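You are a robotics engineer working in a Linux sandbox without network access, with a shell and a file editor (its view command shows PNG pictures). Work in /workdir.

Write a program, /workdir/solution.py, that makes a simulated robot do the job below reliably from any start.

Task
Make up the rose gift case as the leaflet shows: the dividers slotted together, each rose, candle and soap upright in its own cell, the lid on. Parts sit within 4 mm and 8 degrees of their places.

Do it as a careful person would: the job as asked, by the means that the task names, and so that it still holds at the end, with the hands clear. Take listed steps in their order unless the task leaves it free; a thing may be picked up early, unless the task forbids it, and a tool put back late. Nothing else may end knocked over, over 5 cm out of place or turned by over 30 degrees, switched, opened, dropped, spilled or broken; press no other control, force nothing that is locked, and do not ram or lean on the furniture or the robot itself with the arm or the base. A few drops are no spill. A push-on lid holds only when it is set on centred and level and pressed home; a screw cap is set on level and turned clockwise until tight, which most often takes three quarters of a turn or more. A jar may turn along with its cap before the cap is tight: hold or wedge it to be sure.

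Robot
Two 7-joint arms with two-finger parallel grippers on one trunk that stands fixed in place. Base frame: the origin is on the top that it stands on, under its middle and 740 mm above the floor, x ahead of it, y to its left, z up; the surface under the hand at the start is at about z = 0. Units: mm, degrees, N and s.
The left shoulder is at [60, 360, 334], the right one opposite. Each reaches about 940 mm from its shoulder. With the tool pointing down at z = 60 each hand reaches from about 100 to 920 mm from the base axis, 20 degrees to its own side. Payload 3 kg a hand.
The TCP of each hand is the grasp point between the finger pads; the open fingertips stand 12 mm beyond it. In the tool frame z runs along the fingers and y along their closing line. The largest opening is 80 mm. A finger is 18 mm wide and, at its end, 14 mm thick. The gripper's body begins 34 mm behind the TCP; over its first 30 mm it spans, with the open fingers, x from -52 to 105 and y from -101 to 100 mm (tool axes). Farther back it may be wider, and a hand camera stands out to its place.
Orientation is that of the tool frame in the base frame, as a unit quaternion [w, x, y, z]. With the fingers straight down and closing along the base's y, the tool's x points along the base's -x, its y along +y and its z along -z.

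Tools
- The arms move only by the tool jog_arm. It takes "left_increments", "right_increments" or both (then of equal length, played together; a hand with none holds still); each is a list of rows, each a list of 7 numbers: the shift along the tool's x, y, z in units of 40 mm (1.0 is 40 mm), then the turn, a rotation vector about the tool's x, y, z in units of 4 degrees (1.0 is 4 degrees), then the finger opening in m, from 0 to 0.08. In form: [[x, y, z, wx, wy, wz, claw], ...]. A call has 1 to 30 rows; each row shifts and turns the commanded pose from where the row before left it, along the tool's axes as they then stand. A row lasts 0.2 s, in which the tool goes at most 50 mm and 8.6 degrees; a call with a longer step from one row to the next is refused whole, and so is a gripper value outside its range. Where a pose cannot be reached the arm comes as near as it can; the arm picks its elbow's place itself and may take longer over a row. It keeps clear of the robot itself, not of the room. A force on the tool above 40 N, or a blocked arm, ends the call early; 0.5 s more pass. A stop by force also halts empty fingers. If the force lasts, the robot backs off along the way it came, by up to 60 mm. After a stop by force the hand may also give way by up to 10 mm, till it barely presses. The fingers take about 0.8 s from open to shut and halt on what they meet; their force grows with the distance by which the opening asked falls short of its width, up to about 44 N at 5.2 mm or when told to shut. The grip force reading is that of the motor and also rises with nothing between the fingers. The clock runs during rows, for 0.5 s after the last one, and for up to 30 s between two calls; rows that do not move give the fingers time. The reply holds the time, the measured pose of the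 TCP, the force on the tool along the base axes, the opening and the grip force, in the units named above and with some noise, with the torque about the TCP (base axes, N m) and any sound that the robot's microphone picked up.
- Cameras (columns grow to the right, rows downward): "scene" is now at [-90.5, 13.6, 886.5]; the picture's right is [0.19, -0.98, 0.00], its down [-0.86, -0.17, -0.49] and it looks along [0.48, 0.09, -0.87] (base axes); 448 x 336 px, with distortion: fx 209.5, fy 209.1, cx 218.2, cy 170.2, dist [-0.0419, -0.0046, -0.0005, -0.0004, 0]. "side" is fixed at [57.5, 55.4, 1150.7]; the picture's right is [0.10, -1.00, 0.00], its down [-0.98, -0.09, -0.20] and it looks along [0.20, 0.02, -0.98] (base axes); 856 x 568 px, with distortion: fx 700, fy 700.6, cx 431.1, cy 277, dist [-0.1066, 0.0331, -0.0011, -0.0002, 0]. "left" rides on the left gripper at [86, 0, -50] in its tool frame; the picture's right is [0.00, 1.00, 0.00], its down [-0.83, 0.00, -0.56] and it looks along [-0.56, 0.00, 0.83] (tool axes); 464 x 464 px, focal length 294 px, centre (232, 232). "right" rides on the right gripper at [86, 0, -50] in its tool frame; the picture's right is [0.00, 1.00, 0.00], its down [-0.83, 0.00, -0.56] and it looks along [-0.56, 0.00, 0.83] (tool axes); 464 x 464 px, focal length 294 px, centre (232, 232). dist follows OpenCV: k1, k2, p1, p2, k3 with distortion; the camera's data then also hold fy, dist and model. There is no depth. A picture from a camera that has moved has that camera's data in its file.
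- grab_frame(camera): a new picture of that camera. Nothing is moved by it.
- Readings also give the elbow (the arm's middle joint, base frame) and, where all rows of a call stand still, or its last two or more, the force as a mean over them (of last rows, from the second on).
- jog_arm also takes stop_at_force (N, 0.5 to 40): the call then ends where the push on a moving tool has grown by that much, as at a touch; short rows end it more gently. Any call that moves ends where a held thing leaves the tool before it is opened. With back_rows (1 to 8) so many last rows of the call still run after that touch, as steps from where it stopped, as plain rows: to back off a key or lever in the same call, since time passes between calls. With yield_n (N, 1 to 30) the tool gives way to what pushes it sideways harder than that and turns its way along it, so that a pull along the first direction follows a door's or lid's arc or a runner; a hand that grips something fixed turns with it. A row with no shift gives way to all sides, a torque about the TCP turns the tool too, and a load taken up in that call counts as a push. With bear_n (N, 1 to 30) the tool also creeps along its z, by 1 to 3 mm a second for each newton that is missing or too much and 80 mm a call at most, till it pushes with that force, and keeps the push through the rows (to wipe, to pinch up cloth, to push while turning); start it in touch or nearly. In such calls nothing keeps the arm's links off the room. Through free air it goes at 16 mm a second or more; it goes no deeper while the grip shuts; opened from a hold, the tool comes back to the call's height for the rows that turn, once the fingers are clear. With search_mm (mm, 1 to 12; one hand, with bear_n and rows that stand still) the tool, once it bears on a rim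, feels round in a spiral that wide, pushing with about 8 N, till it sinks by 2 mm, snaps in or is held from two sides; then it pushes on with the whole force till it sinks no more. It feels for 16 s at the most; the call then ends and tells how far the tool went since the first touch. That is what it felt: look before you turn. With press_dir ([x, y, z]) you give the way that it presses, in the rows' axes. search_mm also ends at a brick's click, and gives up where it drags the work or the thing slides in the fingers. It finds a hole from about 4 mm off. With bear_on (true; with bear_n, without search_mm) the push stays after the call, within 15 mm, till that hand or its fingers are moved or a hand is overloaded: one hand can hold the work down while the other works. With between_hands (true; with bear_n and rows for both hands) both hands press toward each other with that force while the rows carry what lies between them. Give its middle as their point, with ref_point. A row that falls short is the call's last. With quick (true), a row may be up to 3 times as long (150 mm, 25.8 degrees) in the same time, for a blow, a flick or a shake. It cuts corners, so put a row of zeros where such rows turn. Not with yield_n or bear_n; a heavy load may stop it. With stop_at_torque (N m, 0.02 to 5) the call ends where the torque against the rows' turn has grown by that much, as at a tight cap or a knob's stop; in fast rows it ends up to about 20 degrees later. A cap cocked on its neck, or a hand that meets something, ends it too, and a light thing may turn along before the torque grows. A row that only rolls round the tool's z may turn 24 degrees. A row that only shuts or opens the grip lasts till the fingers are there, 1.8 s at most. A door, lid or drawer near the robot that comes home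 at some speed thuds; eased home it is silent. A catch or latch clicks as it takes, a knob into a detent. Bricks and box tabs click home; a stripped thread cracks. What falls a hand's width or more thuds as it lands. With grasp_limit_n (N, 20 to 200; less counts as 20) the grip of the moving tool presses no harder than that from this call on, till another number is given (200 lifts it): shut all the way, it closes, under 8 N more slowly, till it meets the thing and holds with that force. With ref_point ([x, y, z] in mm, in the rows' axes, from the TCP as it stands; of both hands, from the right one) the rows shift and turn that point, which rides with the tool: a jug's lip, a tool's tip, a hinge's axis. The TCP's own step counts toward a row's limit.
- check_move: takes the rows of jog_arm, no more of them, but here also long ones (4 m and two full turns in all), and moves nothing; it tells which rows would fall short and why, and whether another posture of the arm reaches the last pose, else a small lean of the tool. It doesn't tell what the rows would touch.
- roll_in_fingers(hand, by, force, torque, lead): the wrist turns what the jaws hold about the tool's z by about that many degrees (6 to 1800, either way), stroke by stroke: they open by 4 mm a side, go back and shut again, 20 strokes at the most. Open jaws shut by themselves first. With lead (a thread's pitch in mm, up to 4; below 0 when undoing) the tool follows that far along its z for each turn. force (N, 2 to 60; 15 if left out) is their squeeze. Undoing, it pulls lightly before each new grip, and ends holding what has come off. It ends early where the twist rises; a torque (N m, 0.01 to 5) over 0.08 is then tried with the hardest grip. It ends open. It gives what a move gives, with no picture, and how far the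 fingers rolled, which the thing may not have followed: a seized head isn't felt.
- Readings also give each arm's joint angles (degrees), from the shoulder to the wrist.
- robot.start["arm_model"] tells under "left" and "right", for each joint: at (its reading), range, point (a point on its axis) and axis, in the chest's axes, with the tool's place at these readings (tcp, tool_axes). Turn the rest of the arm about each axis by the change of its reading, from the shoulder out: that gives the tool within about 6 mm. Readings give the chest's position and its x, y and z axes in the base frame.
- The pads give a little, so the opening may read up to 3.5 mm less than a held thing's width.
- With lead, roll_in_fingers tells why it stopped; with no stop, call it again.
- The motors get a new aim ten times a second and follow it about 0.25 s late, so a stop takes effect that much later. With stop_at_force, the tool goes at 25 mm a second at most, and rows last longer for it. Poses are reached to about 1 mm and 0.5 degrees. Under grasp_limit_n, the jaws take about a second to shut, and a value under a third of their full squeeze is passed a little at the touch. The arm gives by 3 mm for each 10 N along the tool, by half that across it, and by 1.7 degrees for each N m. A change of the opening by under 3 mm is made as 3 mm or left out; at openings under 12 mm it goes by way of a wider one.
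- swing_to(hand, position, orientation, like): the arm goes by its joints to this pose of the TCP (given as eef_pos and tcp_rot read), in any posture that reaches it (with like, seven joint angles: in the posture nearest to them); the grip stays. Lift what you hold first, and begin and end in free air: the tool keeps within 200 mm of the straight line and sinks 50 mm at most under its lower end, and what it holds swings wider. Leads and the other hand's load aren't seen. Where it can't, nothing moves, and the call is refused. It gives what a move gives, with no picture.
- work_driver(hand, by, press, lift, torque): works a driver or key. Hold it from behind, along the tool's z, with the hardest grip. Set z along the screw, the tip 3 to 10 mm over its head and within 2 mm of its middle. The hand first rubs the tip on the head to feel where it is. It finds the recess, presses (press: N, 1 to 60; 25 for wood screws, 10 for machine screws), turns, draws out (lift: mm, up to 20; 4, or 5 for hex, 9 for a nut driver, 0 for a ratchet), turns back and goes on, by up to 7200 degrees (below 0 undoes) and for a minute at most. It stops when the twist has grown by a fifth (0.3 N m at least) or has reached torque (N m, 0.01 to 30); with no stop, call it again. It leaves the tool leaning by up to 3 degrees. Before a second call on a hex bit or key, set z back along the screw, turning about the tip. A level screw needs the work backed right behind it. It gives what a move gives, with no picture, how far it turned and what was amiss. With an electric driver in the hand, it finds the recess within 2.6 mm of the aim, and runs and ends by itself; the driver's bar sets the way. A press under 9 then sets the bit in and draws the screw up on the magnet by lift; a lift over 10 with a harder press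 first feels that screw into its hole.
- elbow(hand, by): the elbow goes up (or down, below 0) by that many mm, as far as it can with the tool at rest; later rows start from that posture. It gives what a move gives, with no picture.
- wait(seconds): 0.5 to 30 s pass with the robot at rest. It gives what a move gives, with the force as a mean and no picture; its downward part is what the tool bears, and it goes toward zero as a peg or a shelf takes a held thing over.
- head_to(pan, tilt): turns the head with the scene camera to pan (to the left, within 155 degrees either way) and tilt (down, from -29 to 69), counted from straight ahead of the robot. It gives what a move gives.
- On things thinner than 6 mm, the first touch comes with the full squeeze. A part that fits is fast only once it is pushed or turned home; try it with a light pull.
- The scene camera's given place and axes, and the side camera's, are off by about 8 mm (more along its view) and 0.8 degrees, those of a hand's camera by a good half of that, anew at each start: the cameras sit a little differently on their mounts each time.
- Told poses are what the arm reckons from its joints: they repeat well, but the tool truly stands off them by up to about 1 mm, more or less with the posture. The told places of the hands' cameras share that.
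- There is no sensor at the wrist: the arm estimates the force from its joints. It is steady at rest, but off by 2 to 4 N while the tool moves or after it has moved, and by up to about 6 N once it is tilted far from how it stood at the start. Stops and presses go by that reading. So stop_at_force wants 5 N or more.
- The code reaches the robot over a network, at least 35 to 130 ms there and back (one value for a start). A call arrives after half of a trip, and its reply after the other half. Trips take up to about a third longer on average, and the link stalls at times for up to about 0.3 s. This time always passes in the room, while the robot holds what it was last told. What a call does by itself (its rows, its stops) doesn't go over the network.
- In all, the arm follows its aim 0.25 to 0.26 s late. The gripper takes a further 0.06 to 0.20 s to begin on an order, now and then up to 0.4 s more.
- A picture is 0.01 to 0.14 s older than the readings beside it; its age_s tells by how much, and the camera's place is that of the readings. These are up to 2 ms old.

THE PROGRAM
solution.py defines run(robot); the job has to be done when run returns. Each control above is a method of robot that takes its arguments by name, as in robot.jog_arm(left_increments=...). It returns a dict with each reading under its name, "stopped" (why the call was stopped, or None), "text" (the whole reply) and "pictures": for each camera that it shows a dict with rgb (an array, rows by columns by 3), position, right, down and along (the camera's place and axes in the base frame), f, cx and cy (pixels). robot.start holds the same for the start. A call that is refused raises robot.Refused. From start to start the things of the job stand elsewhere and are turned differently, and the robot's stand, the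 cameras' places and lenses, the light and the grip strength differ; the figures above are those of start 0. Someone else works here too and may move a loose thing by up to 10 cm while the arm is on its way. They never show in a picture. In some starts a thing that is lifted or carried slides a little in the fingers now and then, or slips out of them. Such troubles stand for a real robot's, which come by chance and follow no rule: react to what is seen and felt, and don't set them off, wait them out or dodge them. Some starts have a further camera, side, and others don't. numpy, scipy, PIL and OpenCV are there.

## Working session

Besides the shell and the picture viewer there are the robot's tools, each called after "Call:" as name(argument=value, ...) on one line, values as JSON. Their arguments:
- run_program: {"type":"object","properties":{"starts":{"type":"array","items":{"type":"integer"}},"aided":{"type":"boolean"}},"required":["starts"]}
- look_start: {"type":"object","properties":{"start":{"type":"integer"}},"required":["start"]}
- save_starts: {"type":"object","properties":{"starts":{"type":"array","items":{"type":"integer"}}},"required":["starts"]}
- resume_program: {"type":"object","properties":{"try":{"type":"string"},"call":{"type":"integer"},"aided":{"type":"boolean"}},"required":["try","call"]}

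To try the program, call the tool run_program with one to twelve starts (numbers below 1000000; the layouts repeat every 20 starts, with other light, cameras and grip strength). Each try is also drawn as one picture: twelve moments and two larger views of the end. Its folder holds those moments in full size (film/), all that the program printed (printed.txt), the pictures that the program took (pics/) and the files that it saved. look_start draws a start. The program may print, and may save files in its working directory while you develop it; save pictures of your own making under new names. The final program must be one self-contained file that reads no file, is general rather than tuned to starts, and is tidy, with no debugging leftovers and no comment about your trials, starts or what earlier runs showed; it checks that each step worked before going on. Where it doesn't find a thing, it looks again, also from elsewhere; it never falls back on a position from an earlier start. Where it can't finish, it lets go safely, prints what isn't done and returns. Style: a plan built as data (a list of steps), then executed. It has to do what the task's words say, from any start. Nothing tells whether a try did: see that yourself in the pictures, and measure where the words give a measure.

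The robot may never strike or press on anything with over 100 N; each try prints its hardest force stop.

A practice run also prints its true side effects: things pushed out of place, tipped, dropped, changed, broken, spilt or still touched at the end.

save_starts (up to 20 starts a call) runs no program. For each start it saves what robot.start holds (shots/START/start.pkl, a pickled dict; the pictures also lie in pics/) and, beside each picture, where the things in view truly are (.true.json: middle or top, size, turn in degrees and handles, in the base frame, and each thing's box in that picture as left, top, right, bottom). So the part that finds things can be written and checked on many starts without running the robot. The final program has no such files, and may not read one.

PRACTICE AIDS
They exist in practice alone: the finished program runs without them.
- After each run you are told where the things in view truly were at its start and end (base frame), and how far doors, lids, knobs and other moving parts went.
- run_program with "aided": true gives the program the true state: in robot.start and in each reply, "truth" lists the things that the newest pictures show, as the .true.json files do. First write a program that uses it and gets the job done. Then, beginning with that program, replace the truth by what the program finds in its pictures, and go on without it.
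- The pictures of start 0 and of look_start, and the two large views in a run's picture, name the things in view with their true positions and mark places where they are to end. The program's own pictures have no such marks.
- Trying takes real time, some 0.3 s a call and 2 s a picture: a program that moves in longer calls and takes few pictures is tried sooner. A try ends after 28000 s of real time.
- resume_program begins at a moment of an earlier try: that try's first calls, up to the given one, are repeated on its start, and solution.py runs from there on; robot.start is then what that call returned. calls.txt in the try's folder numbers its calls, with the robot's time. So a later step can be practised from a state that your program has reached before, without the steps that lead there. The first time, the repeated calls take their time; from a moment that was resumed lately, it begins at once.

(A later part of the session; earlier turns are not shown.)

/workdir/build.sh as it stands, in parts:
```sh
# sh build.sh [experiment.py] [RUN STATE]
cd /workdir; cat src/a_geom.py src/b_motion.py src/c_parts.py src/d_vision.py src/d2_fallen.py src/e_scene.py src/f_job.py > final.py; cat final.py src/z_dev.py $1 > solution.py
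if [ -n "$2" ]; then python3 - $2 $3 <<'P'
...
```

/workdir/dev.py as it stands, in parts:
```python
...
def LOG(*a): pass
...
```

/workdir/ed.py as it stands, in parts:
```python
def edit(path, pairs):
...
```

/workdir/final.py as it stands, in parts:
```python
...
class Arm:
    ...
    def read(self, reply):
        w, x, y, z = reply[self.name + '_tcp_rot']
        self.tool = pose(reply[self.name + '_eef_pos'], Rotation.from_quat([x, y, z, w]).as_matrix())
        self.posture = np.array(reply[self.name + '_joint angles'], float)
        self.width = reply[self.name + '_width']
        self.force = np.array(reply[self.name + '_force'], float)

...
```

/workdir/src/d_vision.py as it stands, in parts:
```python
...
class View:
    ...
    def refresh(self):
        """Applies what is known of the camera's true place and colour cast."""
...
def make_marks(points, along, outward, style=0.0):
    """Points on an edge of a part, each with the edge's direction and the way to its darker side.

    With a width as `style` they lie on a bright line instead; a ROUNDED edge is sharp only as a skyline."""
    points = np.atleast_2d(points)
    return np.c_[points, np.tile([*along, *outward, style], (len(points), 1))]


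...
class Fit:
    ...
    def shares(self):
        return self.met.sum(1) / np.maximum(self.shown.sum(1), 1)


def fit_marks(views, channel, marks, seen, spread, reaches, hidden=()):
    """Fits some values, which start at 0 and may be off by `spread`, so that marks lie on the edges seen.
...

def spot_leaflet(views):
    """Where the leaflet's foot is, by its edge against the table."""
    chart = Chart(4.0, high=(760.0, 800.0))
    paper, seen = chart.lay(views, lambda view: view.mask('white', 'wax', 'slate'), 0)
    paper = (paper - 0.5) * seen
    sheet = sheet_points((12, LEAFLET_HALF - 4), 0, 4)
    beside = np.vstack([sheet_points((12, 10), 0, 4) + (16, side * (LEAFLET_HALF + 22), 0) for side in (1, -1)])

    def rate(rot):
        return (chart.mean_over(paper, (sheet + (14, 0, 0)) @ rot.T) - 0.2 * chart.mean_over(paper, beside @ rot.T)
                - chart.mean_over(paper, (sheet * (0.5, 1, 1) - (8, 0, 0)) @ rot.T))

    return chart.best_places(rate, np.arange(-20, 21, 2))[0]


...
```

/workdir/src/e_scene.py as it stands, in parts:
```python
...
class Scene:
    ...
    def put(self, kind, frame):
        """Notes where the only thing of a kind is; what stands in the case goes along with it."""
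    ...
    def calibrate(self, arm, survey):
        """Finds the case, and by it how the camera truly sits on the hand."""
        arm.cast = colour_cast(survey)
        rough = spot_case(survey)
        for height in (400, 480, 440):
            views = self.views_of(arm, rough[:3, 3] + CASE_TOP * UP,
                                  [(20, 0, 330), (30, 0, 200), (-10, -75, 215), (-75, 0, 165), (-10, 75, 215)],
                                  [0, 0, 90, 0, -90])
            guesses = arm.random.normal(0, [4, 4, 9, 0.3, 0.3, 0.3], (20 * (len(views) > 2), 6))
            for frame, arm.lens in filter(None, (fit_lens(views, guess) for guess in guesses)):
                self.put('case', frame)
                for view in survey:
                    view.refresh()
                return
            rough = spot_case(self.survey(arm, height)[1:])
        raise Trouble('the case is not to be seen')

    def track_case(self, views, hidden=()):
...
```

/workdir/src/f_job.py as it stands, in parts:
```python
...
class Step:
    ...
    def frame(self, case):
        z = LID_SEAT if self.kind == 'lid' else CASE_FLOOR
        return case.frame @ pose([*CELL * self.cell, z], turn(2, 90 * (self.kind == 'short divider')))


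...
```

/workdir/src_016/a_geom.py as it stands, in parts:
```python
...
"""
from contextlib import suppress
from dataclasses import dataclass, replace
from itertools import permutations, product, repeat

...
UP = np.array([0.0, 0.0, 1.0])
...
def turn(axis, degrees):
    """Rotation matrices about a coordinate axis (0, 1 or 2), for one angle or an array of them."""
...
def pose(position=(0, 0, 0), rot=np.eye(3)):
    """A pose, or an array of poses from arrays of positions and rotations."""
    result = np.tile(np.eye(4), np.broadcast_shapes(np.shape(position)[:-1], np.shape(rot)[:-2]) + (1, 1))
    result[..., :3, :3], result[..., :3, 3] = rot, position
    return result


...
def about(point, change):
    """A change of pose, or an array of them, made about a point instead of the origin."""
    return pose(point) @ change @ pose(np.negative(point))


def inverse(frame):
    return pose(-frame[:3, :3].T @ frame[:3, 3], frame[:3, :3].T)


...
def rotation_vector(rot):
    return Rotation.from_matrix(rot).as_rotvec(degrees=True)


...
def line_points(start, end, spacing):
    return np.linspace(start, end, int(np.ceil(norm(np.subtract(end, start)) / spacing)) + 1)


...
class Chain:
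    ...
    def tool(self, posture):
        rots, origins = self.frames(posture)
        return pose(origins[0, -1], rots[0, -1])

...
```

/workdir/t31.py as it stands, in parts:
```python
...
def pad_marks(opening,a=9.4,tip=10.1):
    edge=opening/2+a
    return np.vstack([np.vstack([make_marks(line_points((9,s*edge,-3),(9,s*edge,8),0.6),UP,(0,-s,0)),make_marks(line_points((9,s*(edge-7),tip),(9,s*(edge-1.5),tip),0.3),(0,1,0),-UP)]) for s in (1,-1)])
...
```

```bash
cd /workdir && sed -n 1,340p src/f_job.py
```

```text
# ---------------------------------------------------------------- the plan

@dataclass(frozen=True)
class Step:
    """One part and its place in the case, in cells from the middle."""
    kind: str
    cell: tuple = (0, 0)

    def __str__(self):
        return self.kind if self.kind == 'lid' else f'{self.kind} at {self.cell}'

    def frame(self, case):
        z = LID_SEAT if self.kind == 'lid' else CASE_FLOOR
        return case.frame @ pose([*CELL * self.cell, z], turn(2, 90 * (self.kind == 'short divider')))


LID_SEAT = 12.0
PLAN = [
    Step('long divider', (0, 0.5)), Step('long divider', (0, -0.5)),
    Step('short divider', (0.5, 0)), Step('short divider', (-0.5, 0)),
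    Step('candle', (1, 0)), Step('candle', (-1, 0)),
    Step('soap', (0, 1)), Step('soap', (0, -1)),
    Step('white rose', (0, 0)),
    Step('red rose', (1, 1)), Step('red rose', (1, -1)), Step('red rose', (-1, 1)), Step('red rose', (-1, -1)),
    Step('lid'),
]
TRIES_A_STEP = 20


# ---------------------------------------------------------------- ways to hold the parts

@dataclass(frozen=True)
class Handling:
    opening: float  # of the fingers on their way to the part
    force: float  # of the grip
    widths: tuple  # between which the fingers stand when they hold it
    slack: float = 0.0  # by how much it may be measured off its place


HANDLING = {**dict.fromkeys(DIVIDERS, Handling(12, 200, (0.8, 4.5), 3.2)),
            **dict.fromkeys(PROFILES, Handling(53, 20, (26, 46), 2.5)),
            'soap': Handling(56, 20, (26, 46), 2.5), 'lid': Handling(44, 200, (15, 25), 4.5),
            'fallen divider': Handling(20, 200, (0.8, 4.5)), 'flat divider': Handling(38, 20, (21, 28))}
ROUND_GRIP = CASE_TOP + 1.5 + FINGERTIP - CASE_FLOOR  # the height of the grip at which the fingers clear the dividers
APPROACH = 60.0  # how far over its place a part is carried, or the hand looks before it picks
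CLEAR = 42.0  # how far over its place a part still touches nothing


def is_lying(thing):
    return thing.kind in PROFILES and tilt_of(thing.frame) > 35


def is_flat(thing):
    return thing.kind in DIVIDERS and abs(thing.frame[2, 1]) > 0.82


def handling_of(thing):
    if thing.fallen and thing.kind in DIVIDERS:
        return HANDLING['flat divider' if is_flat(thing) else 'fallen divider']
    return HANDLING[thing.kind]


def over(tool):
    """The way straight down to a pose."""
    return [shifted(tool, APPROACH * UP), tool]


def toward(tool):
    """The way along the fingers to a pose."""
    return [shifted(tool, -APPROACH * unit(tool[:3, 2] - 0.5 * UP)), tool]


def fits_between_fingers(thing, hold):
    points = carry(inverse(hold), surface_points(thing.kind))
    return box_gaps(finger_boxes(handling_of(thing).opening), points).min() > 2


def divider_holds(thing):
    """Holds between a divider's slots and above its holders: best deep, near its middle, with an end in sight."""
    offsets = (18, 45, 60, 72) if thing.kind == 'long divider' else (12, 45, 55, 66)
    stands = [(5 * rank, offset, pitch) for (rank, offset), pitch in product(enumerate(offsets), (0, 12, -12, 24))]
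    stands += [(25, -offset, pitch) for offset, pitch in product((offsets[0], offsets[-1] + 9), (24, 34, 45, 54))]
    below = np.vstack([surface_points('holder'), sheet_points((100, 7), 4, 7)])
    for (cost, offset, pitch), depth, flip in product(stands, (19, 14, 10), (0, 180)):
        height = DIVIDER_HEIGHT - depth + FINGERTIP * np.cos(np.radians(pitch))
        hold = pose(rot=turn(2, flip)) @ pose((-offset, 0, height), pointing_down(0, pitch))
        if box_gaps(finger_boxes(0), carry(inverse(hold), below)).min() > 1:
            yield 1.5 * depth - cost - 0.4 * abs(pitch), hold


def fallen_divider_holds(thing):
    """Holds on a divider by its edges if it lies flat, else by its faces; the fingers may come askew to it."""
    roll = bearing((thing.frame[2, 2], -thing.frame[2, 1]))
    if is_flat(thing):
        side, near, depths = 90 * np.sign(roll), DIVIDER_THICKNESS / 2, (-2,)
    else:
        side, near, depths = 180 * round(roll / 180), DIVIDER_HEIGHT / 2, (16, 10)
    for offset, flip, share, depth in product(range(-72, 73, 12), (0, 180), (0, 0.5, 1), depths):
        askew = share * (roll - side)
        hold = (pose(middle_of(thing.kind), turn(0, side)) @ pose((near - depth / 2) * UP, turn(0, askew) @ turn(2, flip))
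                @ pose((-offset, 0, FINGERTIP - depth / 2), pointing_down(0)))
        if fits_between_fingers(thing, hold):
            yield 1.5 * depth - 0.7 * abs(askew) - 0.15 * abs(offset - 58), hold


def upright_holds(thing):
    """Holds on a round part from its top."""
    for roll, pitch in product(range(0, 360, 15), (0, 10, -10)):
        yield -abs(pitch), pose((ROUND_GRIP + 0.15 * abs(pitch)) * UP, pointing_down(roll, pitch))


def lying_holds(thing):
    """Holds on a lying round part with the fingers level, leaning toward its top; shallow ones as a last resort."""
    upward = thing.frame[2, :3]
    for pitch, flip, rise in product(range(-70, 75, 5), (0, 180), (0, 10, 17)):
        hold = pose(28 * UP + rise * upward, pointing_down(bearing(-upward) + flip, pitch))
        if (thing.frame @ hold)[2, 2] < -0.5:
            yield -0.5 * abs(pitch - 45) - 2 * rise, hold


def overhead_holds(thing):
    """Holds from above on a round part however it lies: best deep and across it, and leaning if it is upside down."""
    middle, axis = thing.middle(), thing.frame[:3, 2]
    rises = (8, 14, np.clip(CASE_FLOOR + ROUND_GRIP - middle[2], 17, 23))
    for roll, pitch, rise in product(range(0, 360, 15), (0, 45, -45) if axis[2] < -0.5 else (0,), rises):
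        hold = inverse(thing.frame) @ pose(middle + rise * UP, pointing_down(roll, pitch))
        endwise = abs(hold[2, 1])
        if fits_between_fingers(thing, hold):
            yield 0.3 * abs(pitch) - rise - 60 * endwise * (1.25 - endwise), hold


def lid_holds(thing):
    for roll in range(0, 360, 45):
        yield 0, pose((LID_TOP + 2.5 + FINGERTIP) * UP, pointing_down(roll))


def picks_of(thing):
    if thing.kind in DIVIDERS:
        holds = fallen_divider_holds if thing.fallen else divider_holds
    elif thing.kind == 'lid':
        holds = lid_holds
    elif thing.fallen or tilt_of(thing.frame) > 125:
        holds = overhead_holds
    else:
        holds = lying_holds if is_lying(thing) else upright_holds
    return [Option(score, toward(thing.frame @ hold), thing, hold) for score, hold in holds(thing)]


def drags_of(thing, clutter):
    """Ways for shut fingers to draw a divider along the ground, scored by the room on the way and at its end."""
    points = thing.points()
    walls = cKDTree(clutter.points[clutter.points[:, 2] > points[:, 2].min() + 4, :2])
    for along, way in product(range(-70, 71, 35), circle_points(1, 0, 12)):
        spot = thing.middle() + along * thing.frame[:3, 0] + 4 * way
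        near = norm((points - spot)[:, :2]) < 22
        gaps = np.array([walls.query((points + step * way)[:, :2])[0] for step in (10, 30, 55)])
        score = min(gaps[-1, near].min(), 30) + 4 * min(gaps.min(), 6) - 0.2 * abs(spot[0] + 55 * way[0] - 380)
        for roll in range(0, 360, 90):
            tool = pose((*spot[:2], points[near, 2].max() + FINGERTIP + 3), pointing_down(yaw_of(thing.frame) + roll))
            yield Option(score, over(tool) + [shifted(tool, 55 * way)])


def squared(hold, kind):
    """A hold as it is once the fingers have shut and drawn the part to their middle."""
    if kind in DIVIDERS:
        closing = hold[:3, 1]
        nearest = np.sign(closing) * (np.arange(3) == np.abs(closing).argmax())
        hold = pose(hold[:3, 3], Rotation.align_vectors([nearest], [closing])[0].as_matrix() @ hold[:3, :3])
    return hold @ pose((0, (middle_of(kind) - hold[:3, 3]) @ hold[:3, 1], 0))


def resting(kind, hold, tilt):
    """The pose over a spot of a held part that stands upright there, lies on its side (90) or is upside down (180)."""
    upward = -hold[:3, 2] if kind in PROFILES else (0, np.copysign(1, -hold[1, 2]))
    frame = about(middle_of(kind), pose(rot=turn(0, tilt) @ turn(2, 90 - bearing(upward))))
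    tips = carry(frame @ hold, FINGERTIP * UP)[2] - 5
    return shifted(frame, -min(carry(frame, surface_points(kind))[:, 2].min(), tips) * UP)


def offset_from(place, thing):
    """How far the worst point of a thing is from where it belongs."""
    kind = thing.kind
    points = (edge_marks(DIVIDERS[kind])[[0, -1], :3] if kind in DIVIDERS
              else corners(LID_SIDES, LID_TOP) if kind == 'lid' else [(0, 0, 30)])
    return cKDTree(carry(place, points)).query(carry(thing.frame, points))[0].max()


# ---------------------------------------------------------------- doing it

class Job:
    def __init__(self, robot):
        self.robot = robot
        self.arms = [Arm(robot, name) for name in ('right', 'left')]
        self.scene = Scene()
        self.arm = self.arms[0]  # the one that works; the other one rests
        self.held, self.hold = None, None  # the thing in its hand, and the tool's pose in that thing's frame
        self.done = set()  # the steps whose parts have been seen at their places
        self.dropped = set()  # the kinds of which something has been dropped
        self.failures = 0  # since the last step was done
        self.random = np.random.default_rng(0)

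    def jitter(self, size=None):
        """Noise for choices, growing with the failures, so that what fails is not repeated just as it was."""
        return self.random.normal(0, min(self.failures, 4), size)

    # ---- the two arms

    def other(self, arm):
        return self.arms[arm is self.arms[0]]

    def use(self, arm):
        """Makes one arm the working one, with the other out of its way."""
        if arm is not self.arm:
            self.rest(self.other(arm))
            self.arm = arm
        return arm

    def rest(self, arm):
        other, rot = self.other(arm), pointing_down(arm.side * 20)
        arm.neighbour = other.body()
        try:
            arm.reach_any([Option(0, [pose((x, arm.side * 470, 560), rot)]) for x in (400, 440)], self.scene.clutter())
        finally:
            other.neighbour = arm.body()

    def looker(self, point):
        """The arm that is best placed to look at a point."""
        return self.use(min(self.arms, key=lambda arm: abs(norm((point - arm.chain.shoulder)[:2]) - 470)
                            - 130 * (arm is self.arm) + 30 * self.jitter()))

    # ---- finding things

    def prepare(self):
        scene, surveys = self.scene, []
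        for arm in self.arms:
            arm.move(shifted(arm.aim, [min(0, 520 - arm.aim[0, 3]), 0, max(0, 330 - arm.aim[2, 3])]), speed=200)
            self.other(arm).neighbour = arm.body()
        for arm in self.arms[::-1]:
            surveys.append(scene.survey(self.use(arm)))
            scene.calibrate(arm, surveys[-1])
            scene.note_ground(surveys[-1])
        scene.note_room()
        scene.note_leaflet(sum(surveys, []))
        for views in surveys:
            scene.update(views)
        LOG(scene.room[:, 1], [(thing.kind, *thing.middle().round().tolist(), round(tilt_of(thing.frame))) for thing in scene.things])

    def is_missing(self, kind):
        return len(self.scene.all(kind)) < sum(step.kind == kind for step in PLAN)

    def search(self, kind):
        """Looks for a missing thing: where it last was, in the case, and all over the table; returns if it is found."""
        scene, looks = self.scene, []
        if kind in scene.last_seen:
            spot = scene.last_seen[kind] + 12 * self.jitter(3) * (1, 1, 0)
            looks += [lambda: scene.look_for_divider(self.looker(spot), kind, spot)] * (kind in DIVIDERS)
            looks += [lambda: scene.look_around(self.looker(spot), spot)]
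            looks += [lambda: scene.look_in_case(self.looker(scene.one('case').middle()), kind)] * (kind in PROFILES)
        for arm in (self.arm, self.other(self.arm)):
            looks += [lambda arm=arm: scene.update(scene.survey(self.use(arm), self.random.uniform(330, 420)))]
        for look in looks:
            self.tries(f'looking for a {kind}', look)
            if not self.is_missing(kind):
                return True
        return False

    def find(self, kind):
        """The loose things of a kind that are best taken next, where a new look shows them."""
        scene = self.scene

        def urgency(thing):
            return int(tilt_of(thing.frame) > 11) + is_lying(thing)

        if not scene.loose(kind):
            raise Trouble(f'no {kind} is to be seen')
        first = min(scene.loose(kind), key=lambda thing: urgency(thing) + 0.3 * self.jitter())
        spot = first.middle() + (40 * (kind in DIVIDERS), 0, LID_TOP * (kind == 'lid'))
        seen = scene.look_around(self.looker(spot), spot, yaw_of(first.frame) if kind in DIVIDERS else None)
        things = sorted([thing for thing in seen if thing.kind == kind], key=urgency)
        LOG('found', [(thing.kind, *thing.middle().round().tolist(), round(tilt_of(thing.frame))) for thing in seen])
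        if not things:
            scene.forget(first)
            raise Trouble(f'the {kind} is not where it was')
        if kind in PROFILES and (tilt_of(things[0].frame) > 11 or kind in self.dropped):
            scene.look_closely(self.arm, things[0])
            LOG('closely', things[0].middle(), tilt_of(things[0].frame), things[0].frame[:3, 2])
            return things[:1]
        return [thing for thing in things if urgency(thing) == urgency(things[0])]

    # ---- picking up

    def choose(self, things, places, without=()):
        """Pairs of an arm and a pick from which one of `places(arm, hold)` can be reached, the best first."""
        scene, fitting, ranked = self.scene, [], []
        for thing in things:
            picks = [replace(pick, score=pick.score + 2 * self.jitter()) for pick in picks_of(thing)]
            fitting += scene.clutter(thing, *without).let_through(picks, handling_of(thing).opening,
                                                                  0.5 if thing.fallen or thing.step else 2.0)
        clutter = scene.clutter(*without)
        for arm in self.arms:
            fitting.sort(key=lambda pick: 0.06 * abs(arm.swerve(pick.way[1])) - pick.score)
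            enough, liking = len(ranked) + 3, 6 * (arm is self.arm) + 4 * self.jitter()
            for pick in arm.rank(fitting, clutter, count=20):
                onward = arm.rank_onward(pick.posture, places(arm, pick.hold), clutter)
                if onward:
                    ranked.append((pick.score + 0.5 * onward[0].score + liking, arm, pick))
                if len(ranked) == enough:
                    break
        LOG('choose', len(fitting), [(a.name[0], round(s)) for s, a, _ in ranked])
        return [(arm, pick) for _, arm, pick in top_rated(ranked)]

    def take(self, things, places):
        """Picks one of some things up; returns False if neither hand can get at any of them."""
        for arm, pick in self.choose(things, places):
            thing = pick.thing
            LOG('hold', arm.name, thing.kind, thing.middle(), pick.hold[:3, 3], tilt_of(pick.hold), yaw_of(pick.hold), pick.posture)
            self.use(arm).grip(handling_of(thing).opening)
            if arm.reach(pick.way, self.scene.clutter()):
                there = thing.fallen or thing.step or self.scene.confirm(thing, arm.look())
                self.scene.forget(thing)
                self.done.discard(thing.step)
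                if not there:
                    raise Trouble(f'the {thing.kind} is not where it was')
                self.grasp(thing, toward(thing.frame @ pick.hold))
                return True
        return False

    def grasp(self, thing, way):
        """Goes in along a way, shuts the fingers on a thing and lifts it."""
        arm, handling = self.arm, handling_of(thing)
        arm.move(between(*way, 0.35))
        if arm.feel(way[1][:3, 3] - arm.aim[:3, 3], 10, speed=25) > 3:
            arm.move(way[0])
            raise Trouble(f'the fingers met something on their way to the {thing.kind}')
        if is_flat(thing):
            arm.feel(FINGERTIP * arm.tool[:3, 2], 6, speed=8)
        else:
            arm.settle(way[1], 0.8)
```

```bash
cd /workdir && sed -n 340,680p src/f_job.py
```

```text
            arm.settle(way[1], 0.8)
        arm.grip(0, grasp_limit_n=handling.force)
        LOG('gripped', arm.width)
        if not self.grips(arm, thing):
            arm.grip(handling.opening)
            arm.move(way[0])
            raise Trouble(f'the fingers did not shut on the {thing.kind}')
        if thing.kind in DIVIDERS and not thing.fallen and thing.frame[2, 3] > MAT_TOP / 2:
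            self.scene.things.append(Thing('holder', thing.frame))
        self.note_hold(thing, squared(inverse(thing.frame) @ arm.tool, thing.kind))
        arm.move(shifted(arm.aim, 12 * UP), speed=40)
        arm.move(shifted(arm.aim, 50 * UP))
        self.check_grip()

    @staticmethod
    def grips(arm, thing):
        least, most = handling_of(thing).widths
        return least < arm.width < most

    def check_grip(self):
        if not self.grips(self.arm, self.held):
            raise Lost(f'the {self.held.kind} has slipped out')

    def note_hold(self, thing, hold):
        self.held, self.hold = thing, hold
        self.arm.load = boxes_around(carry(inverse(hold), surface_points(thing.kind))) if thing else NO_BOXES

    def in_hand(self):
        """The held thing where it now is."""
        return Thing(self.held.kind, self.arm.tool @ inverse(self.hold))

    # ---- putting down

    def places(self, step):
        """A function that gives the ways to set a part, held somehow, at its place in the case."""
        scene = self.scene
        place, clutter = step.frame(scene.one('case')), scene.clutter(*scene.all(*DIVIDERS) * (step.kind in PROFILES))

        def ways(arm, hold):
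            spins = (0, 180)
            if step.kind in PROFILES:
                spins = [side * bearing(CELL) + flip - bearing(-hold[:3, 0]) for side in (1, -1) for flip in spins]
            options = [Option(0, over(place @ pose(rot=turn(2, spin)) @ hold), spin=spin) for spin in spins]
            return clutter.let_through(options, HANDLING[step.kind].opening, 0.5)

        return ways

    def spare_places(self, thing, tilts=(0,), away_from=NO_POINTS):
        """As `places`, but for a free spot and for each of some tilts in turn; see `resting`."""
        frames, rooms = self.scene.free_places(thing, away_from)
        spins = pose(rot=turn(2, np.arange(0, 360, 45 if thing.kind in PROFILES else 180)))
        clutter, noise = self.scene.clutter(thing), self.random.normal(0, 2.5, len(frames))
        nearness = -0.03 * norm(frames[:, :3, 3] - thing.middle())

        def ways(arm, hold):
            options = []
            for tilt in tilts:
                scores = nearness + (0.15 if tilt else 0.03) * rooms - tilt
                comfort = -0.04 * np.abs(norm((frames[:, :3, 3] - arm.chain.shoulder)[:, :2]) - 480)
                held = spins @ resting(thing.kind, hold, tilt) @ hold
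                options += [Option(scores[k], over(tool))
                            for k in np.argsort(-scores - comfort - noise)[:20] for tool in frames[k] @ held]
            return clutter.let_through(options, handling_of(thing).opening + 8, 4)

        return ways

    def carry_to(self, places):
        arm, clutter = self.arm, self.scene.clutter()
        option = arm.reach_any(arm.rank_onward(arm.posture, places(arm, self.hold), clutter, count=6), clutter)
        self.check_grip()
        return option

    def release(self, wider=0.0):
        arm, thing, opening = self.arm, self.in_hand(), handling_of(self.held).opening + wider
        thing.fallen = thing.kind in DIVIDERS and tilt_of(thing.frame) > 30
        self.scene.things.append(thing)
        self.note_hold(None, None)
        arm.grip(opening)
        arm.move(toward(arm.aim)[0], speed=80)
        return thing

    def put_down(self, places):
        """Sets the held thing down at a free spot."""
        arm, tool = self.arm, self.carry_to(places).way[1]
        LOG('put down at', tool[:3, 3], tilt_of(tool))
        SNAP(arm, 'put down')
        arm.move(shifted(tool, 16 * UP), speed=70)
        left = arm.feel(-46 * UP, 8, speed=12)
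        LOG('left', left - 30)
        self.release(wider=8)

    def empty_hand(self):
        if self.held:
            self.put_down(self.spare_places(self.held, (0, *self.tilts_for(self.held))))

    def let_go(self):
        """Lowers the held thing where it is until it rests on something, and opens the hand."""
        if self.held:
            self.arm.feel(-self.arm.tool[2, 3] * UP, 8)
            self.release()

    # ---- clearing up what lies or has fallen

    @staticmethod
    def tilts_for(thing):
        """The ways other than upright that a thing may be put down without being the worse for it."""
        return [tilt for tilt in (90, 180) if tilt < tilt_of(thing.frame) + 55]

    def clear_up(self, things):
        """Brings one of some things a stage nearer to standing upright on a free spot."""
        first, tilts = things[0], self.tilts_for(things[0])
        if not (self.set_aside(things) or self.turn_over(first) or self.make_room(things)
                or any(self.set_aside([first], [tilt]) for tilt in tilts) or self.make_room([first], tilts)
                or first.kind in DIVIDERS and first.fallen and self.drag(first)):
            if first.fallen:
                self.scene.forget(first)
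            raise Trouble(f'neither hand can get at the {first.kind}')

    def set_aside(self, things, tilts=(0,), away_from=NO_POINTS):
        """Sets the first of some things that a hand can get at on a free spot; returns whether it did."""
        for thing in things:
            places = self.spare_places(thing, tilts, away_from)
            if self.take([thing], places):
                self.put_down(places)
                return True
        return False

    def make_room(self, things, tilts=(0,)):
        """Moves what is most in the way of the best pick on a clear table; returns whether it did."""
        others = [thing for thing in self.scene.all('lid', *PROFILES)
                  if thing not in things and (things[0].fallen or not thing.step)]
        for _, pick in self.choose(things, self.spare_places(things[0], tilts), others)[:1]:
            tool, boxes = pick.way[1], np.vstack([HAND_BOXES, finger_boxes(handling_of(pick.thing).opening)])
            gaps = {thing: box_gaps(boxes, carry(inverse(tool), thing.points())).min() for thing in others}
            return self.set_aside(sorted([thing for thing in others if gaps[thing] < 60], key=gaps.get), (0,),
                                  np.vstack([carry(tool, box_corners(boxes)), pick.thing.points()]))
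        return False

    def drag(self, thing):
        """Presses on a divider that the fingers cannot get around and draws it into the open; returns if it did."""
        clutter = self.scene.clutter(thing)
        options = clutter.let_through([replace(option, score=option.score + 2 * self.jitter())
                                       for option in drags_of(thing, clutter)], 0, 1)
        for arm in (self.arm, self.other(self.arm)):
            for option in arm.rank(options, clutter, count=3):
                _, start, end = option.way
                self.use(arm).grip(0)
                if arm.reach(option.way, self.scene.clutter()):
                    self.scene.forget(thing)
                    arm.move(shifted(start, 8 * UP), speed=60)
                    arm.feel(-25 * UP, 6, speed=10)
                    arm.jog(arm.rows([shifted(arm.aim, (end - start)[:3, 3])], speed=25), bear_n=7)
                    arm.aim = arm.tool
                    arm.move(over(arm.aim)[0])
                    return True
        return False

    def offers(self, arm, hold):
        """The ways to hold a divider out by one end so that the other hand can take the other end from its top."""
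        taker, options, clutter = self.other(arm), [], self.scene.clutter()
        outward = hold[0, 3] * np.sign(hold[0, 0])
        grip = pose(rot=turn(2, 180 * (hold[0, 3] < 0))) @ pose((min(outward - 120, -58), 0, 22), pointing_down(0))
        for x, lean, yaw in product((380, 450), (45, 90), (0, 180)) if outward > 44 else ():
            tool = pose((x, 0, 300), turn(0, -taker.side * lean) @ pointing_down(yaw))
            for score, _ in taker.stances([tool @ pose(-APPROACH * UP), tool], clutter)[:1]:
                options.append(Option(score, [tool @ inverse(grip) @ hold], hold=grip))
        return best_first(option for option in options if option.way[0][2, 2] < 0.1)

    def turn_over(self, thing):
        """Stands a divider that is flat or upside down on a free spot, by way of both hands; returns whether it did."""
        if not (thing.kind in DIVIDERS and tilt_of(thing.frame) > 50 and self.take([thing], self.offers)):
            return False
        giver, taker, grip = self.arm, self.other(self.arm), self.carry_to(self.offers).hold
        offered, upright = self.in_hand(), Thing(thing.kind, pose(thing.middle() * (1, 1, 0)))
        way, clutter = [offered.frame @ grip @ pose(-APPROACH * UP), offered.frame @ grip], self.scene.clutter()
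        taker.neighbour = giver.body()
        taker.grip(HANDLING['fallen divider'].opening)
        try:
            taker.reach_any([Option(0, way)], Clutter(np.vstack([clutter.points, offered.points()]), clutter.room))
            taker.move(way[1], speed=25, stop_at_force=8)
            SNAP(taker, 'hand over')
            taker.grip(0, grasp_limit_n=handling_of(upright).force)
            if not self.grips(taker, upright):
                raise Trouble(f'the fingers did not shut on the {thing.kind}')
            self.note_hold(None, None)
            self.arm = taker
            self.note_hold(upright, grip)
        finally:
            idle = self.other(self.arm)
            idle.grip(idle.width + 16)
            idle.move(idle.aim @ pose(-APPROACH * UP), speed=80)
            self.rest(idle)
        self.empty_hand()
        self.rest(taker)
        return True

    # ---- setting a part in the case

    def measure_hold(self):
        """Takes a picture of the held thing and notes how it sits in the fingers; returns the picture."""
        arm, kind = self.arm, self.held.kind
        view = arm.look()
        if kind not in DIVIDERS:
            return view
        for _ in range(4):
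            frame, _, shift = refit_divider(view, kind, self.in_hand().frame, [0.1, 1.5, 0.3])
            if shift is not None and (abs(shift) < 4 or abs(self.hold[0, 3]) < 30):
                self.note_hold(self.held, inverse(frame) @ view.tool)
                return view
            arm.move(shifted(arm.aim, 28 * UP))
            view = arm.look()
        raise Trouble(f'the {kind} does not sit well in the fingers')

    def hover_over(self, step):
        """Brings the held thing over its place and measures both anew; returns the tool's pose at that place."""
        scene, arm = self.scene, self.arm
        for _ in range(3):
            spin = self.carry_to(self.places(step)).spin
            if scene.track_case([self.measure_hold()], [] if step.kind == 'lid' else self.in_hand().solids()):
                return step.frame(scene.one('case')) @ pose(rot=turn(2, spin)) @ self.hold
            arm.move(shifted(arm.aim, 60 * UP))
            scene.find_case(arm)
        raise Trouble('the case does not stay in sight')

    def set_in(self, step):
        """Lowers the held thing onto its place and lets go of it. A divider that sticks is tried a bit to each side."""
        arm, tool = self.arm, self.hover_over(step)
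        for nudge in (0, 1.5, -1.5) if step.kind in DIVIDERS else (0,):
            above = shifted(tool, CLEAR * UP + nudge * self.in_hand().frame[:3, 0])
            arm.move(above, speed=60)
            arm.settle(above)
            arm.feel(-(CLEAR + 4 * (step.kind == 'lid')) * UP, 8, speed=15)
            LOG('lowered', arm.force, arm.tool[:3, 3] - tool[:3, 3])
            self.check_grip()
            if arm.tool[2, 3] - tool[2, 3] < 11:
                self.release().step = step
                return
        raise Trouble(f'the {step.kind} does not go in')

    def placed(self, step):
        return next((thing for thing in self.scene.things if thing.step == step), None)

    def check(self, step):
        """Measures a part that was set in the case; unless it is at its place, it has to come out again."""
        scene, thing = self.scene, self.placed(step)
        self.done.discard(step)
        spot = [*CELL * step.cell, LID_SEAT + LID_TOP if step.kind == 'lid' else CASE_TOP]
        arm = self.looker(thing.middle()) if self.failures else self.arm
        views = scene.inspect(arm, spot, *((145, 0) if step.kind in PROFILES else (220, 140)))
        place = step.frame(scene.one('case'))
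        frame = scene.measure_placed(step.kind, place, views)
        if frame is None:
            scene.forget(thing)
            raise Trouble(f'the {step.kind} is not to be seen at its place')
        thing.frame = frame
        LOG('offset', offset_from(place, thing))
        if offset_from(place, thing) > HANDLING[step.kind].slack:
            thing.step, thing.fallen = None, True
            raise Trouble(f'the {step.kind} is off its place')
        self.done.add(step)

    # ---- the steps

    def attempt(self, step):
        """Works toward a step: does it, or clears away one thing that keeps it from being done."""
        self.empty_hand()
        if self.scene.fallen():
            return self.clear_up(self.scene.fallen()[:1])
        if self.is_missing(step.kind) and self.search(step.kind):
            for thing in self.scene.fallen():
                if thing.kind == step.kind in DIVIDERS and offset_from(step.frame(self.scene.one('case')), thing) < 7:
                    thing.step, thing.fallen = step, False  # it has dropped into its grooves
            return
        if not self.placed(step):
            for earlier in PLAN:
                if step.kind == 'lid' and earlier.kind in PROFILES and self.scene.one('lid'):
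                    self.check(earlier)
            things = self.find(step.kind)
            if things[0].fallen or is_lying(things[0]) or not self.take(things, self.places(step)):
                return self.clear_up(things)
            self.set_in(step)
        self.check(step)
        self.failures = 0

    def recover(self, trouble):
        """Notes if the held thing is gone, and takes the hand up out of whatever went wrong."""
        arm = self.arm
        self.failures += 1
        if self.held and (isinstance(trouble, Lost) or not self.grips(arm, self.held)):
            self.dropped.add(self.held.kind)
            self.scene.forget(self.in_hand())
            self.note_hold(None, None)
        if arm.tool[2, 3] < 130:
            arm.move(shifted(arm.aim, min(130 - arm.tool[2, 3], 70) * UP), speed=60)

    def tries(self, what, action, *arguments):
        """Does something and returns whether it went through; if not, says why and backs out of it."""
        try:
            action(*arguments)
            return True
        except (Trouble, self.robot.Refused) as trouble:
            print(f'{what}: {trouble}')
            LOG('TROUBLE', trouble)
            with suppress(Trouble, self.robot.Refused):
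                self.recover(trouble)
            return False

    def to_do(self):
        return [step for step in PLAN if step not in self.done]

    def work(self):
        if not any(self.tries('first look', self.prepare) for _ in range(3)):
            return
        tries = dict.fromkeys(PLAN, 0)
        while self.to_do() and tries[self.to_do()[0]] < TRIES_A_STEP:
            step = self.to_do()[0]
            tries[step] += 1
            LOG('=====', step)
            self.tries(step, self.attempt, step)

    def finish(self):
        """Leaves the hands empty and clear of the work."""
        if not self.tries('putting down', self.empty_hand):
            self.tries('letting go', self.let_go)
        self.tries('going to rest', self.rest, self.arm)


def run(robot):
    job = Job(robot)
    job.work()
    job.finish()
    print('Not done: ' + ', '.join(map(str, job.to_do())) if job.to_do() else 'The gift case is made up.')
```

```bash
cd /workdir && cp -r src src_017 && cat > e.py <<'E'
exec(open('ed.py').read())
edit('src/a_geom.py',[("from contextlib import suppress\n","from contextlib import suppress\nfrom copy import copy\n")])
edit('src/d_vision.py',[("def spot_leaflet(views):",'''def pad_marks(opening):
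    """The marks on the edges of the finger pads that the camera sees, in the tool's frame."""
    edge, marks = opening / 2 + 9.4, []
    for side in (1, -1):
        marks += [make_marks(line_points((9, side * edge, -3), (9, side * edge, 8), 0.6), UP, (0, -side, 0)),
                  make_marks(line_points((9, side * (edge - 7), 10.1), (9, side * (edge - 1.5), 10.1), 0.3),
                             (0, 1, 0), -UP)]
    return np.vstack(marks)


def refine_lens(views):
    """The error of the camera's mounting, with what the case tells little of taken from where the fingers show."""
    view = copy(views[0])
    view.gray, view.free = np.mean([each.rgb.mean(2) for each in views], 0), np.ones_like(view.free)

    def change(x):
        return about(view.tool[:3, 3], pose(x[:3], turn(2, x[3])))

    fit = fit_marks([view], 'gray', pad_marks(view.width), lambda x, _: inverse(view.camera) @ change(x) @ view.tool,
                    [3, 3, 3, 2], (10, 6, 3, 2))
    lens = inverse(view.told) @ inverse(change(fit.values)) @ view.camera
    LOG('pads', fit.values, fit.shares())
    return np.r_[lens[:3, 3], rotation_vector(lens[:3, :3])] if fit.shares()[0] > 0.8 else view.arm.lens


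def spot_leaflet(views):''')])
edit('src/e_scene.py',[("""                self.put('case', frame)
                for view in survey:
                    view.refresh()
                return
""","""                self.put('case', frame)
                views[0].refresh()
                arm.lens = refine_lens(views)
                for view in survey:
                    view.refresh()
                return
""")])
E
python3 e.py; cat t28.py; cat t9.py; cat dev.py
```

```text
exec(open('dev.py').read())
ims=[]
for run in sys.argv[1:]:
    A=rep(run)
    for k in range(len(A)):
        d=list.__getitem__(A,k)
        if d['tag'].endswith('measure_hold') and d['held'][0] in DIVIDERS:
            v=A[k];kind,hold=v.held;th=Thing(kind,v.tool@inverse(hold))
            T=[t for t in v.truth if t['name']==kind and norm(t['centre']-th.middle())<40]
            s='-'
            if T:
                t=min(T,key=lambda t:norm(t['centre']-th.middle()))
                yaw=[x for x in t if 'turn' in x or 'yaw' in x]
                s=f"err {(t['centre']-th.middle())@th.frame[:3,:3]} yaw {wrap(t[yaw[0]]-yaw_of(th.frame),180):.1f} tilt {t.get('tilt')}"
            print(run,k,v.arm.name[0],kind[:5],hold[:3,3].round(1),round(tilt_of(hold)),round(yaw_of(hold)),s)
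            if abs(hold[0,3])>40:
                im=bgr(v);dots(im,v,carry(th.frame,edge_marks(DIVIDERS[kind])[::3,:3]));cv2.putText(im,f'{run} {k}',(5,20),0,.6,(0,255,255),2);ims.append(im[100:,60:400])
print(t)
mont(ims[:20],cols=5)
exec(open('dev.py').read())
NAME={'candle':'votive candle','soap':'round soap','red rose':'rose bloom','white rose':'rose bloom'}
np.set_printoptions(precision=1)
for run in sys.argv[1:]:
  A=rep(run);print(run,{d['hand']:d['lens'] for d in A})
  for k in range(len(A)-1):
    d=list.__getitem__(A,k)
    if 'measure_hold' not in d['tag'] or d['held'][0] not in PROFILES: continue
    v=A[k];w=A[k+1];kind,hold=v.held;mine=v.tool@inverse(hold);R=v.tool[:3,:3]
    near=lambda v,p:min([t for t in v.truth if t['name']==NAME[kind]],key=lambda t:norm(t['centre']-p))
    t=near(v,carry(mine,20*UP))
    case=[x for x in w.things if x.kind=='case'][0].frame;tc=[x for x in v.truth if x['name']=='gift case'][0]
    th=[x for x in w.things if x.step and x.kind==kind][-1];te=near(w,th.middle());tcw=[x for x in w.truth if x['name']=='gift case'][0]
    place=np.array(tcw['centre'][:2])+(case[:2,:2]@(CELL*th.step[1]))
    f=lambda e:(np.r_[e[:2],0]@R)[:2]
    print(k,d['hand'][0],f'{kind:10}','hold err',f(t['centre']-carry(mine,20*UP)),round(t['centre'][2]-carry(mine,20*UP)[2]),t.get('tilt'),'case err',f(tc['centre']-case[:3,3]),'end err',f(te['centre'][:2]-place),'vs released',f(te['centre']-th.middle()))
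import pickle,glob,time,sys
for f in("a_geom","b_motion","c_parts","d_vision","d2_fallen","e_scene"): exec(open(f'src/{f}.py').read())
from mont import mont
np.set_printoptions(linewidth=200,suppress=True,precision=2)
def LOG(*a): pass
class FA:
    def __init__(s): s.lens=np.zeros(6);s.cast=np.zeros(2)
def load(r):
    D=pickle.load(open(r,'rb'));A={'left':FA(),'right':FA()};V={'left':[],'right':[]}
    for d in D['data']:
        a=A[d['hand']];a.tool=d['tool'];a.width=d['width'];v=View(d['pic'],a);v.tag=d['tag'];v.raw=d['pic']['rgb'];V[d['hand']].append(v)
    T={}
    for t in D['truth']: T.setdefault(t['name'],[]).append(t)
    return A,V,T
def tagged(V,*t): return [v for v in V if v.tag in t]
RUNS=sorted(glob.glob('runs/00[56]*/data.pkl'))
def dots(im,v,P,c=(0,255,0),k=1):
    for p in (v.project(P)+.5)*k-.5:
        if abs(p).max()<3000: cv2.circle(im,tuple((p*8).round().astype(int)),4,c,-1,shift=3)
def bgr(v,k=1): return cv2.resize(v.raw[...,::-1],None,fx=k,fy=k,interpolation=cv2.INTER_CUBIC)
def loadcal(r):
    cal=pickle.load(open('v/cal.pkl','rb'));A,V,T=load(r)
    for h in A:
        A[h].cast,A[h].lens,c=cal[r,h]
        for v in V[h]: v.refresh()
    return A,V,T,c
def crop(v,P,mm,size=300,pts=None):
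    c=v.project(np.array(P,float));z=norm(v.eye-P);k=size/(mm*294/z)
    M=np.array([[k,0,size/2-k*c[0]],[0,k,size/2-k*c[1]]]);im=cv2.warpAffine(v.raw[...,::-1],M,(size,size),flags=cv2.INTER_CUBIC)
    if pts is not None:
        for p in (v.project(pts)-c)*k+size/2: cv2.circle(im,tuple((p*8).round().astype(int)),5,(0,255,0),-1,shift=3)
    return im
PAL=np.array([(90,160,210),(60,70,110),(160,255,255),(255,255,255),(200,150,130),(255,60,170),(0,0,255),(0,160,0),(0,140,255)],'u1')
def labcrop(v,P,mm,size=300,pts=None):
    raw=v.raw;v.raw=PAL[v.labels][...,::-1].copy();v.raw[v.free<.5]//=2;im=crop(v,P,mm,size,pts);v.raw=raw;return im
def rep(run):
    D=pickle.load(open(glob.glob(f'runs/{run}/data.pkl')[0],'rb'))
    class L(list):
        def __getitem__(s,k):
            if isinstance(k,slice): return [s[i] for i in range(*k.indices(len(s)))]
            d=list.__getitem__(s,k)
            if 'v' not in d:
                a=FA();a.tool=d['tool'];a.width=d['width'];a.name=d['hand']
                last=[e for e in D['data'] if e['hand']==d['hand']][-1];a.lens=last['lens'];a.cast=last['cast']
                p=dict(d['pic']);p['rgb']=cv2.imdecode(p['rgb'],1);v=View(p,a);v.raw=p['rgb'];v.tag=d['tag'];v.truth=d['truth'] or [];v.things=[Thing(*t) for t in d['things']];v.held=d['held'];v.n=k;d['v']=v
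            return d['v']
    return L(D['data'])
def solids(v,*k): return [t.points() for t in v.things if t.kind in k]
```

```bash
cd /workdir && ls runs | tail -30; python3 t28.py 017_start8 017_start10 017_start11 017_start12 2>&1 | cut -c1-200
```

```text
007_start7
008_start2
008_start7
009_start13
009_start2
009_start4
009_start7
010_start0
010_start13
010_start4
010_start7
011_start4
012_start11
012_start13
012_start15
012_start4
013_start0
013_start3
013_start6
013_start7
014_start12
014_start3
014_start6
015_start3
016_start3
016_start7
017_start10
017_start11
017_start12
017_start8
017_start8 81 r long  [-17.9   0.   24.6] 180 180 err [ 0.98 -0.99  0.01] yaw 0.3 tilt 0
017_start8 87 r long  [-18.    0.   23.6] 180 180 err [ 0.93 -0.48  0.4 ] yaw -0.3 tilt 0
017_start8 93 l short [65.7 -0.  23.5] 168 0 err [-0.78 -0.18  0.42] yaw -0.3 tilt 0
017_start8 94 l short [65.7 -0.  23.5] 168 0 err [-0.06  0.8   0.62] yaw -0.3 tilt 0
017_start8 95 l short [65.7 -0.  23.5] 168 0 err [-0.08 -0.2   0.32] yaw -0.3 tilt 0
017_start8 96 l short [65.7 -0.  23.5] 168 0 err [-0.08 -0.19 -0.38] yaw -0.3 tilt 0
017_start8 97 l short [65.7 -0.  23.5] 168 0 err [-0.28  0.11  0.42] yaw -0.3 tilt 0
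017_start8 106 l short [44.9  0.  23.8] 180 0 err [-0.8   0.13 -0.1 ] yaw 0.0 tilt 1
017_start8 116 l short [12.5  0.  24.3] 180 0 err [0.47 0.5  0.43] yaw 0.0 tilt 0
017_start10 19 r long  [-71.8  -0.   28.4] 180 -180 err [ 0.09  0.16 -0.5 ] yaw -0.2 tilt 0
017_start10 25 r long  [-72.  -0.  28.] 168 -180 err [-0.73 -0.13 -0.4 ] yaw 0.1 tilt 0
017_start10 31 l short [44.8  0.  24.1] 180 0 err [ 0.18 -0.47 -0.11] yaw -0.2 tilt 0
017_start10 37 l short [45.3 -0.  24.4] 180 0 err [0.2  0.34 0.11] yaw 0.2 tilt 0
017_start11 27 l long  [19.   0.  23.9] 168 0 err [-0.2   0.01  0.54] yaw -0.3 tilt 0
017_start11 37 l long  [17.7 -0.  23.8] 168 0 err [0.16 0.51 0.61] yaw -0.4 tilt 0
017_start11 44 r long  [17.5  0.  23.8] 180 0 err [ 0.82 -0.22 -0.32] yaw 0.4 tilt 0
017_start11 45 r long  [17.5  0.  23.8] 180 0 err [ 0.56  0.21 -0.12] yaw 0.4 tilt 0
017_start11 46 r long  [17.5  0.  23.8] 180 0 err [ 0.65  0.18 -0.02] yaw 0.4 tilt 0
017_start11 47 r long  [17.5  0.  23.8] 180 0 err [ 0.45  0.48 -0.12] yaw 0.4 tilt 0
017_start11 53 l short [55.2  0.  23.7] 168 0 err [-1.04  0.19 -0.42] yaw -0.4 tilt 0
017_start11 60 l short [66.4 -0.  23.8] 168 0 err [-0.42  0.21  0.19] yaw -0.0 tilt 0
017_start11 67 l short [54.9  0.  23.5] 168 0 err [  3.63  -0.19 -23.55] yaw 0.1 tilt 17
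017_start11 72 l short [-12.   -0.   24.1] 180 -180 err [-0.64  0.23  0.29] yaw -0.1 tilt 0
017_start11 78 r short [-11.4   0.   19.1] 180 180 err [-1.38 -0.25 -0.14] yaw 0.2 tilt 0
017_start12 19 r long  [-71.9   0.   23.5] 180 180 err [ 0.95 -0.13 -0.34] yaw -0.4 tilt 0
017_start12 26 r long  [-45.   -0.   23.9] 180 -180 err [ 0.88 -0.23 -6.01] yaw 0.2 tilt 4
017_start12 41 l short [11.7 -0.  18.8] 180 0 err [-0.16 -0.5   0.25] yaw -0.1 tilt 0
017_start12 47 l short [65.8  0.  24. ] 168 0 err [ 1.79  0.27 -9.9 ] yaw -0.1 tilt 2
017_start12 48 l short [65.8  0.  24. ] 168 0 err [ 1.6  -0.03 -9.4 ] yaw -0.1 tilt 2
017_start12 49 l short [65.8  0.  24. ] 168 0 err [ 1.49  0.36 -9.  ] yaw -0.1 tilt 2
017_start12 50 l short [65.8  0.  24. ] 168 0 err [ 1.69  0.17 -9.  ] yaw -0.1 tilt 2
017_start12 51 l short [65.8  0.  24. ] 168 0 err [ 1.78  0.47 -9.  ] yaw -0.1 tilt 2
017_start12 56 r short [-11.6   0.   19.1] 180 180 err [ 0.3  -0.21  0.39] yaw 0.1 tilt 1
{'name': 'short divider', 'centre': [387.0, -49.0, 78.0], 'size': [168.0, 3.0, 26.0], 'yaw': -92.0, 'tilt': 1, 'foot_top_z': [65.0, 91.0]}
```

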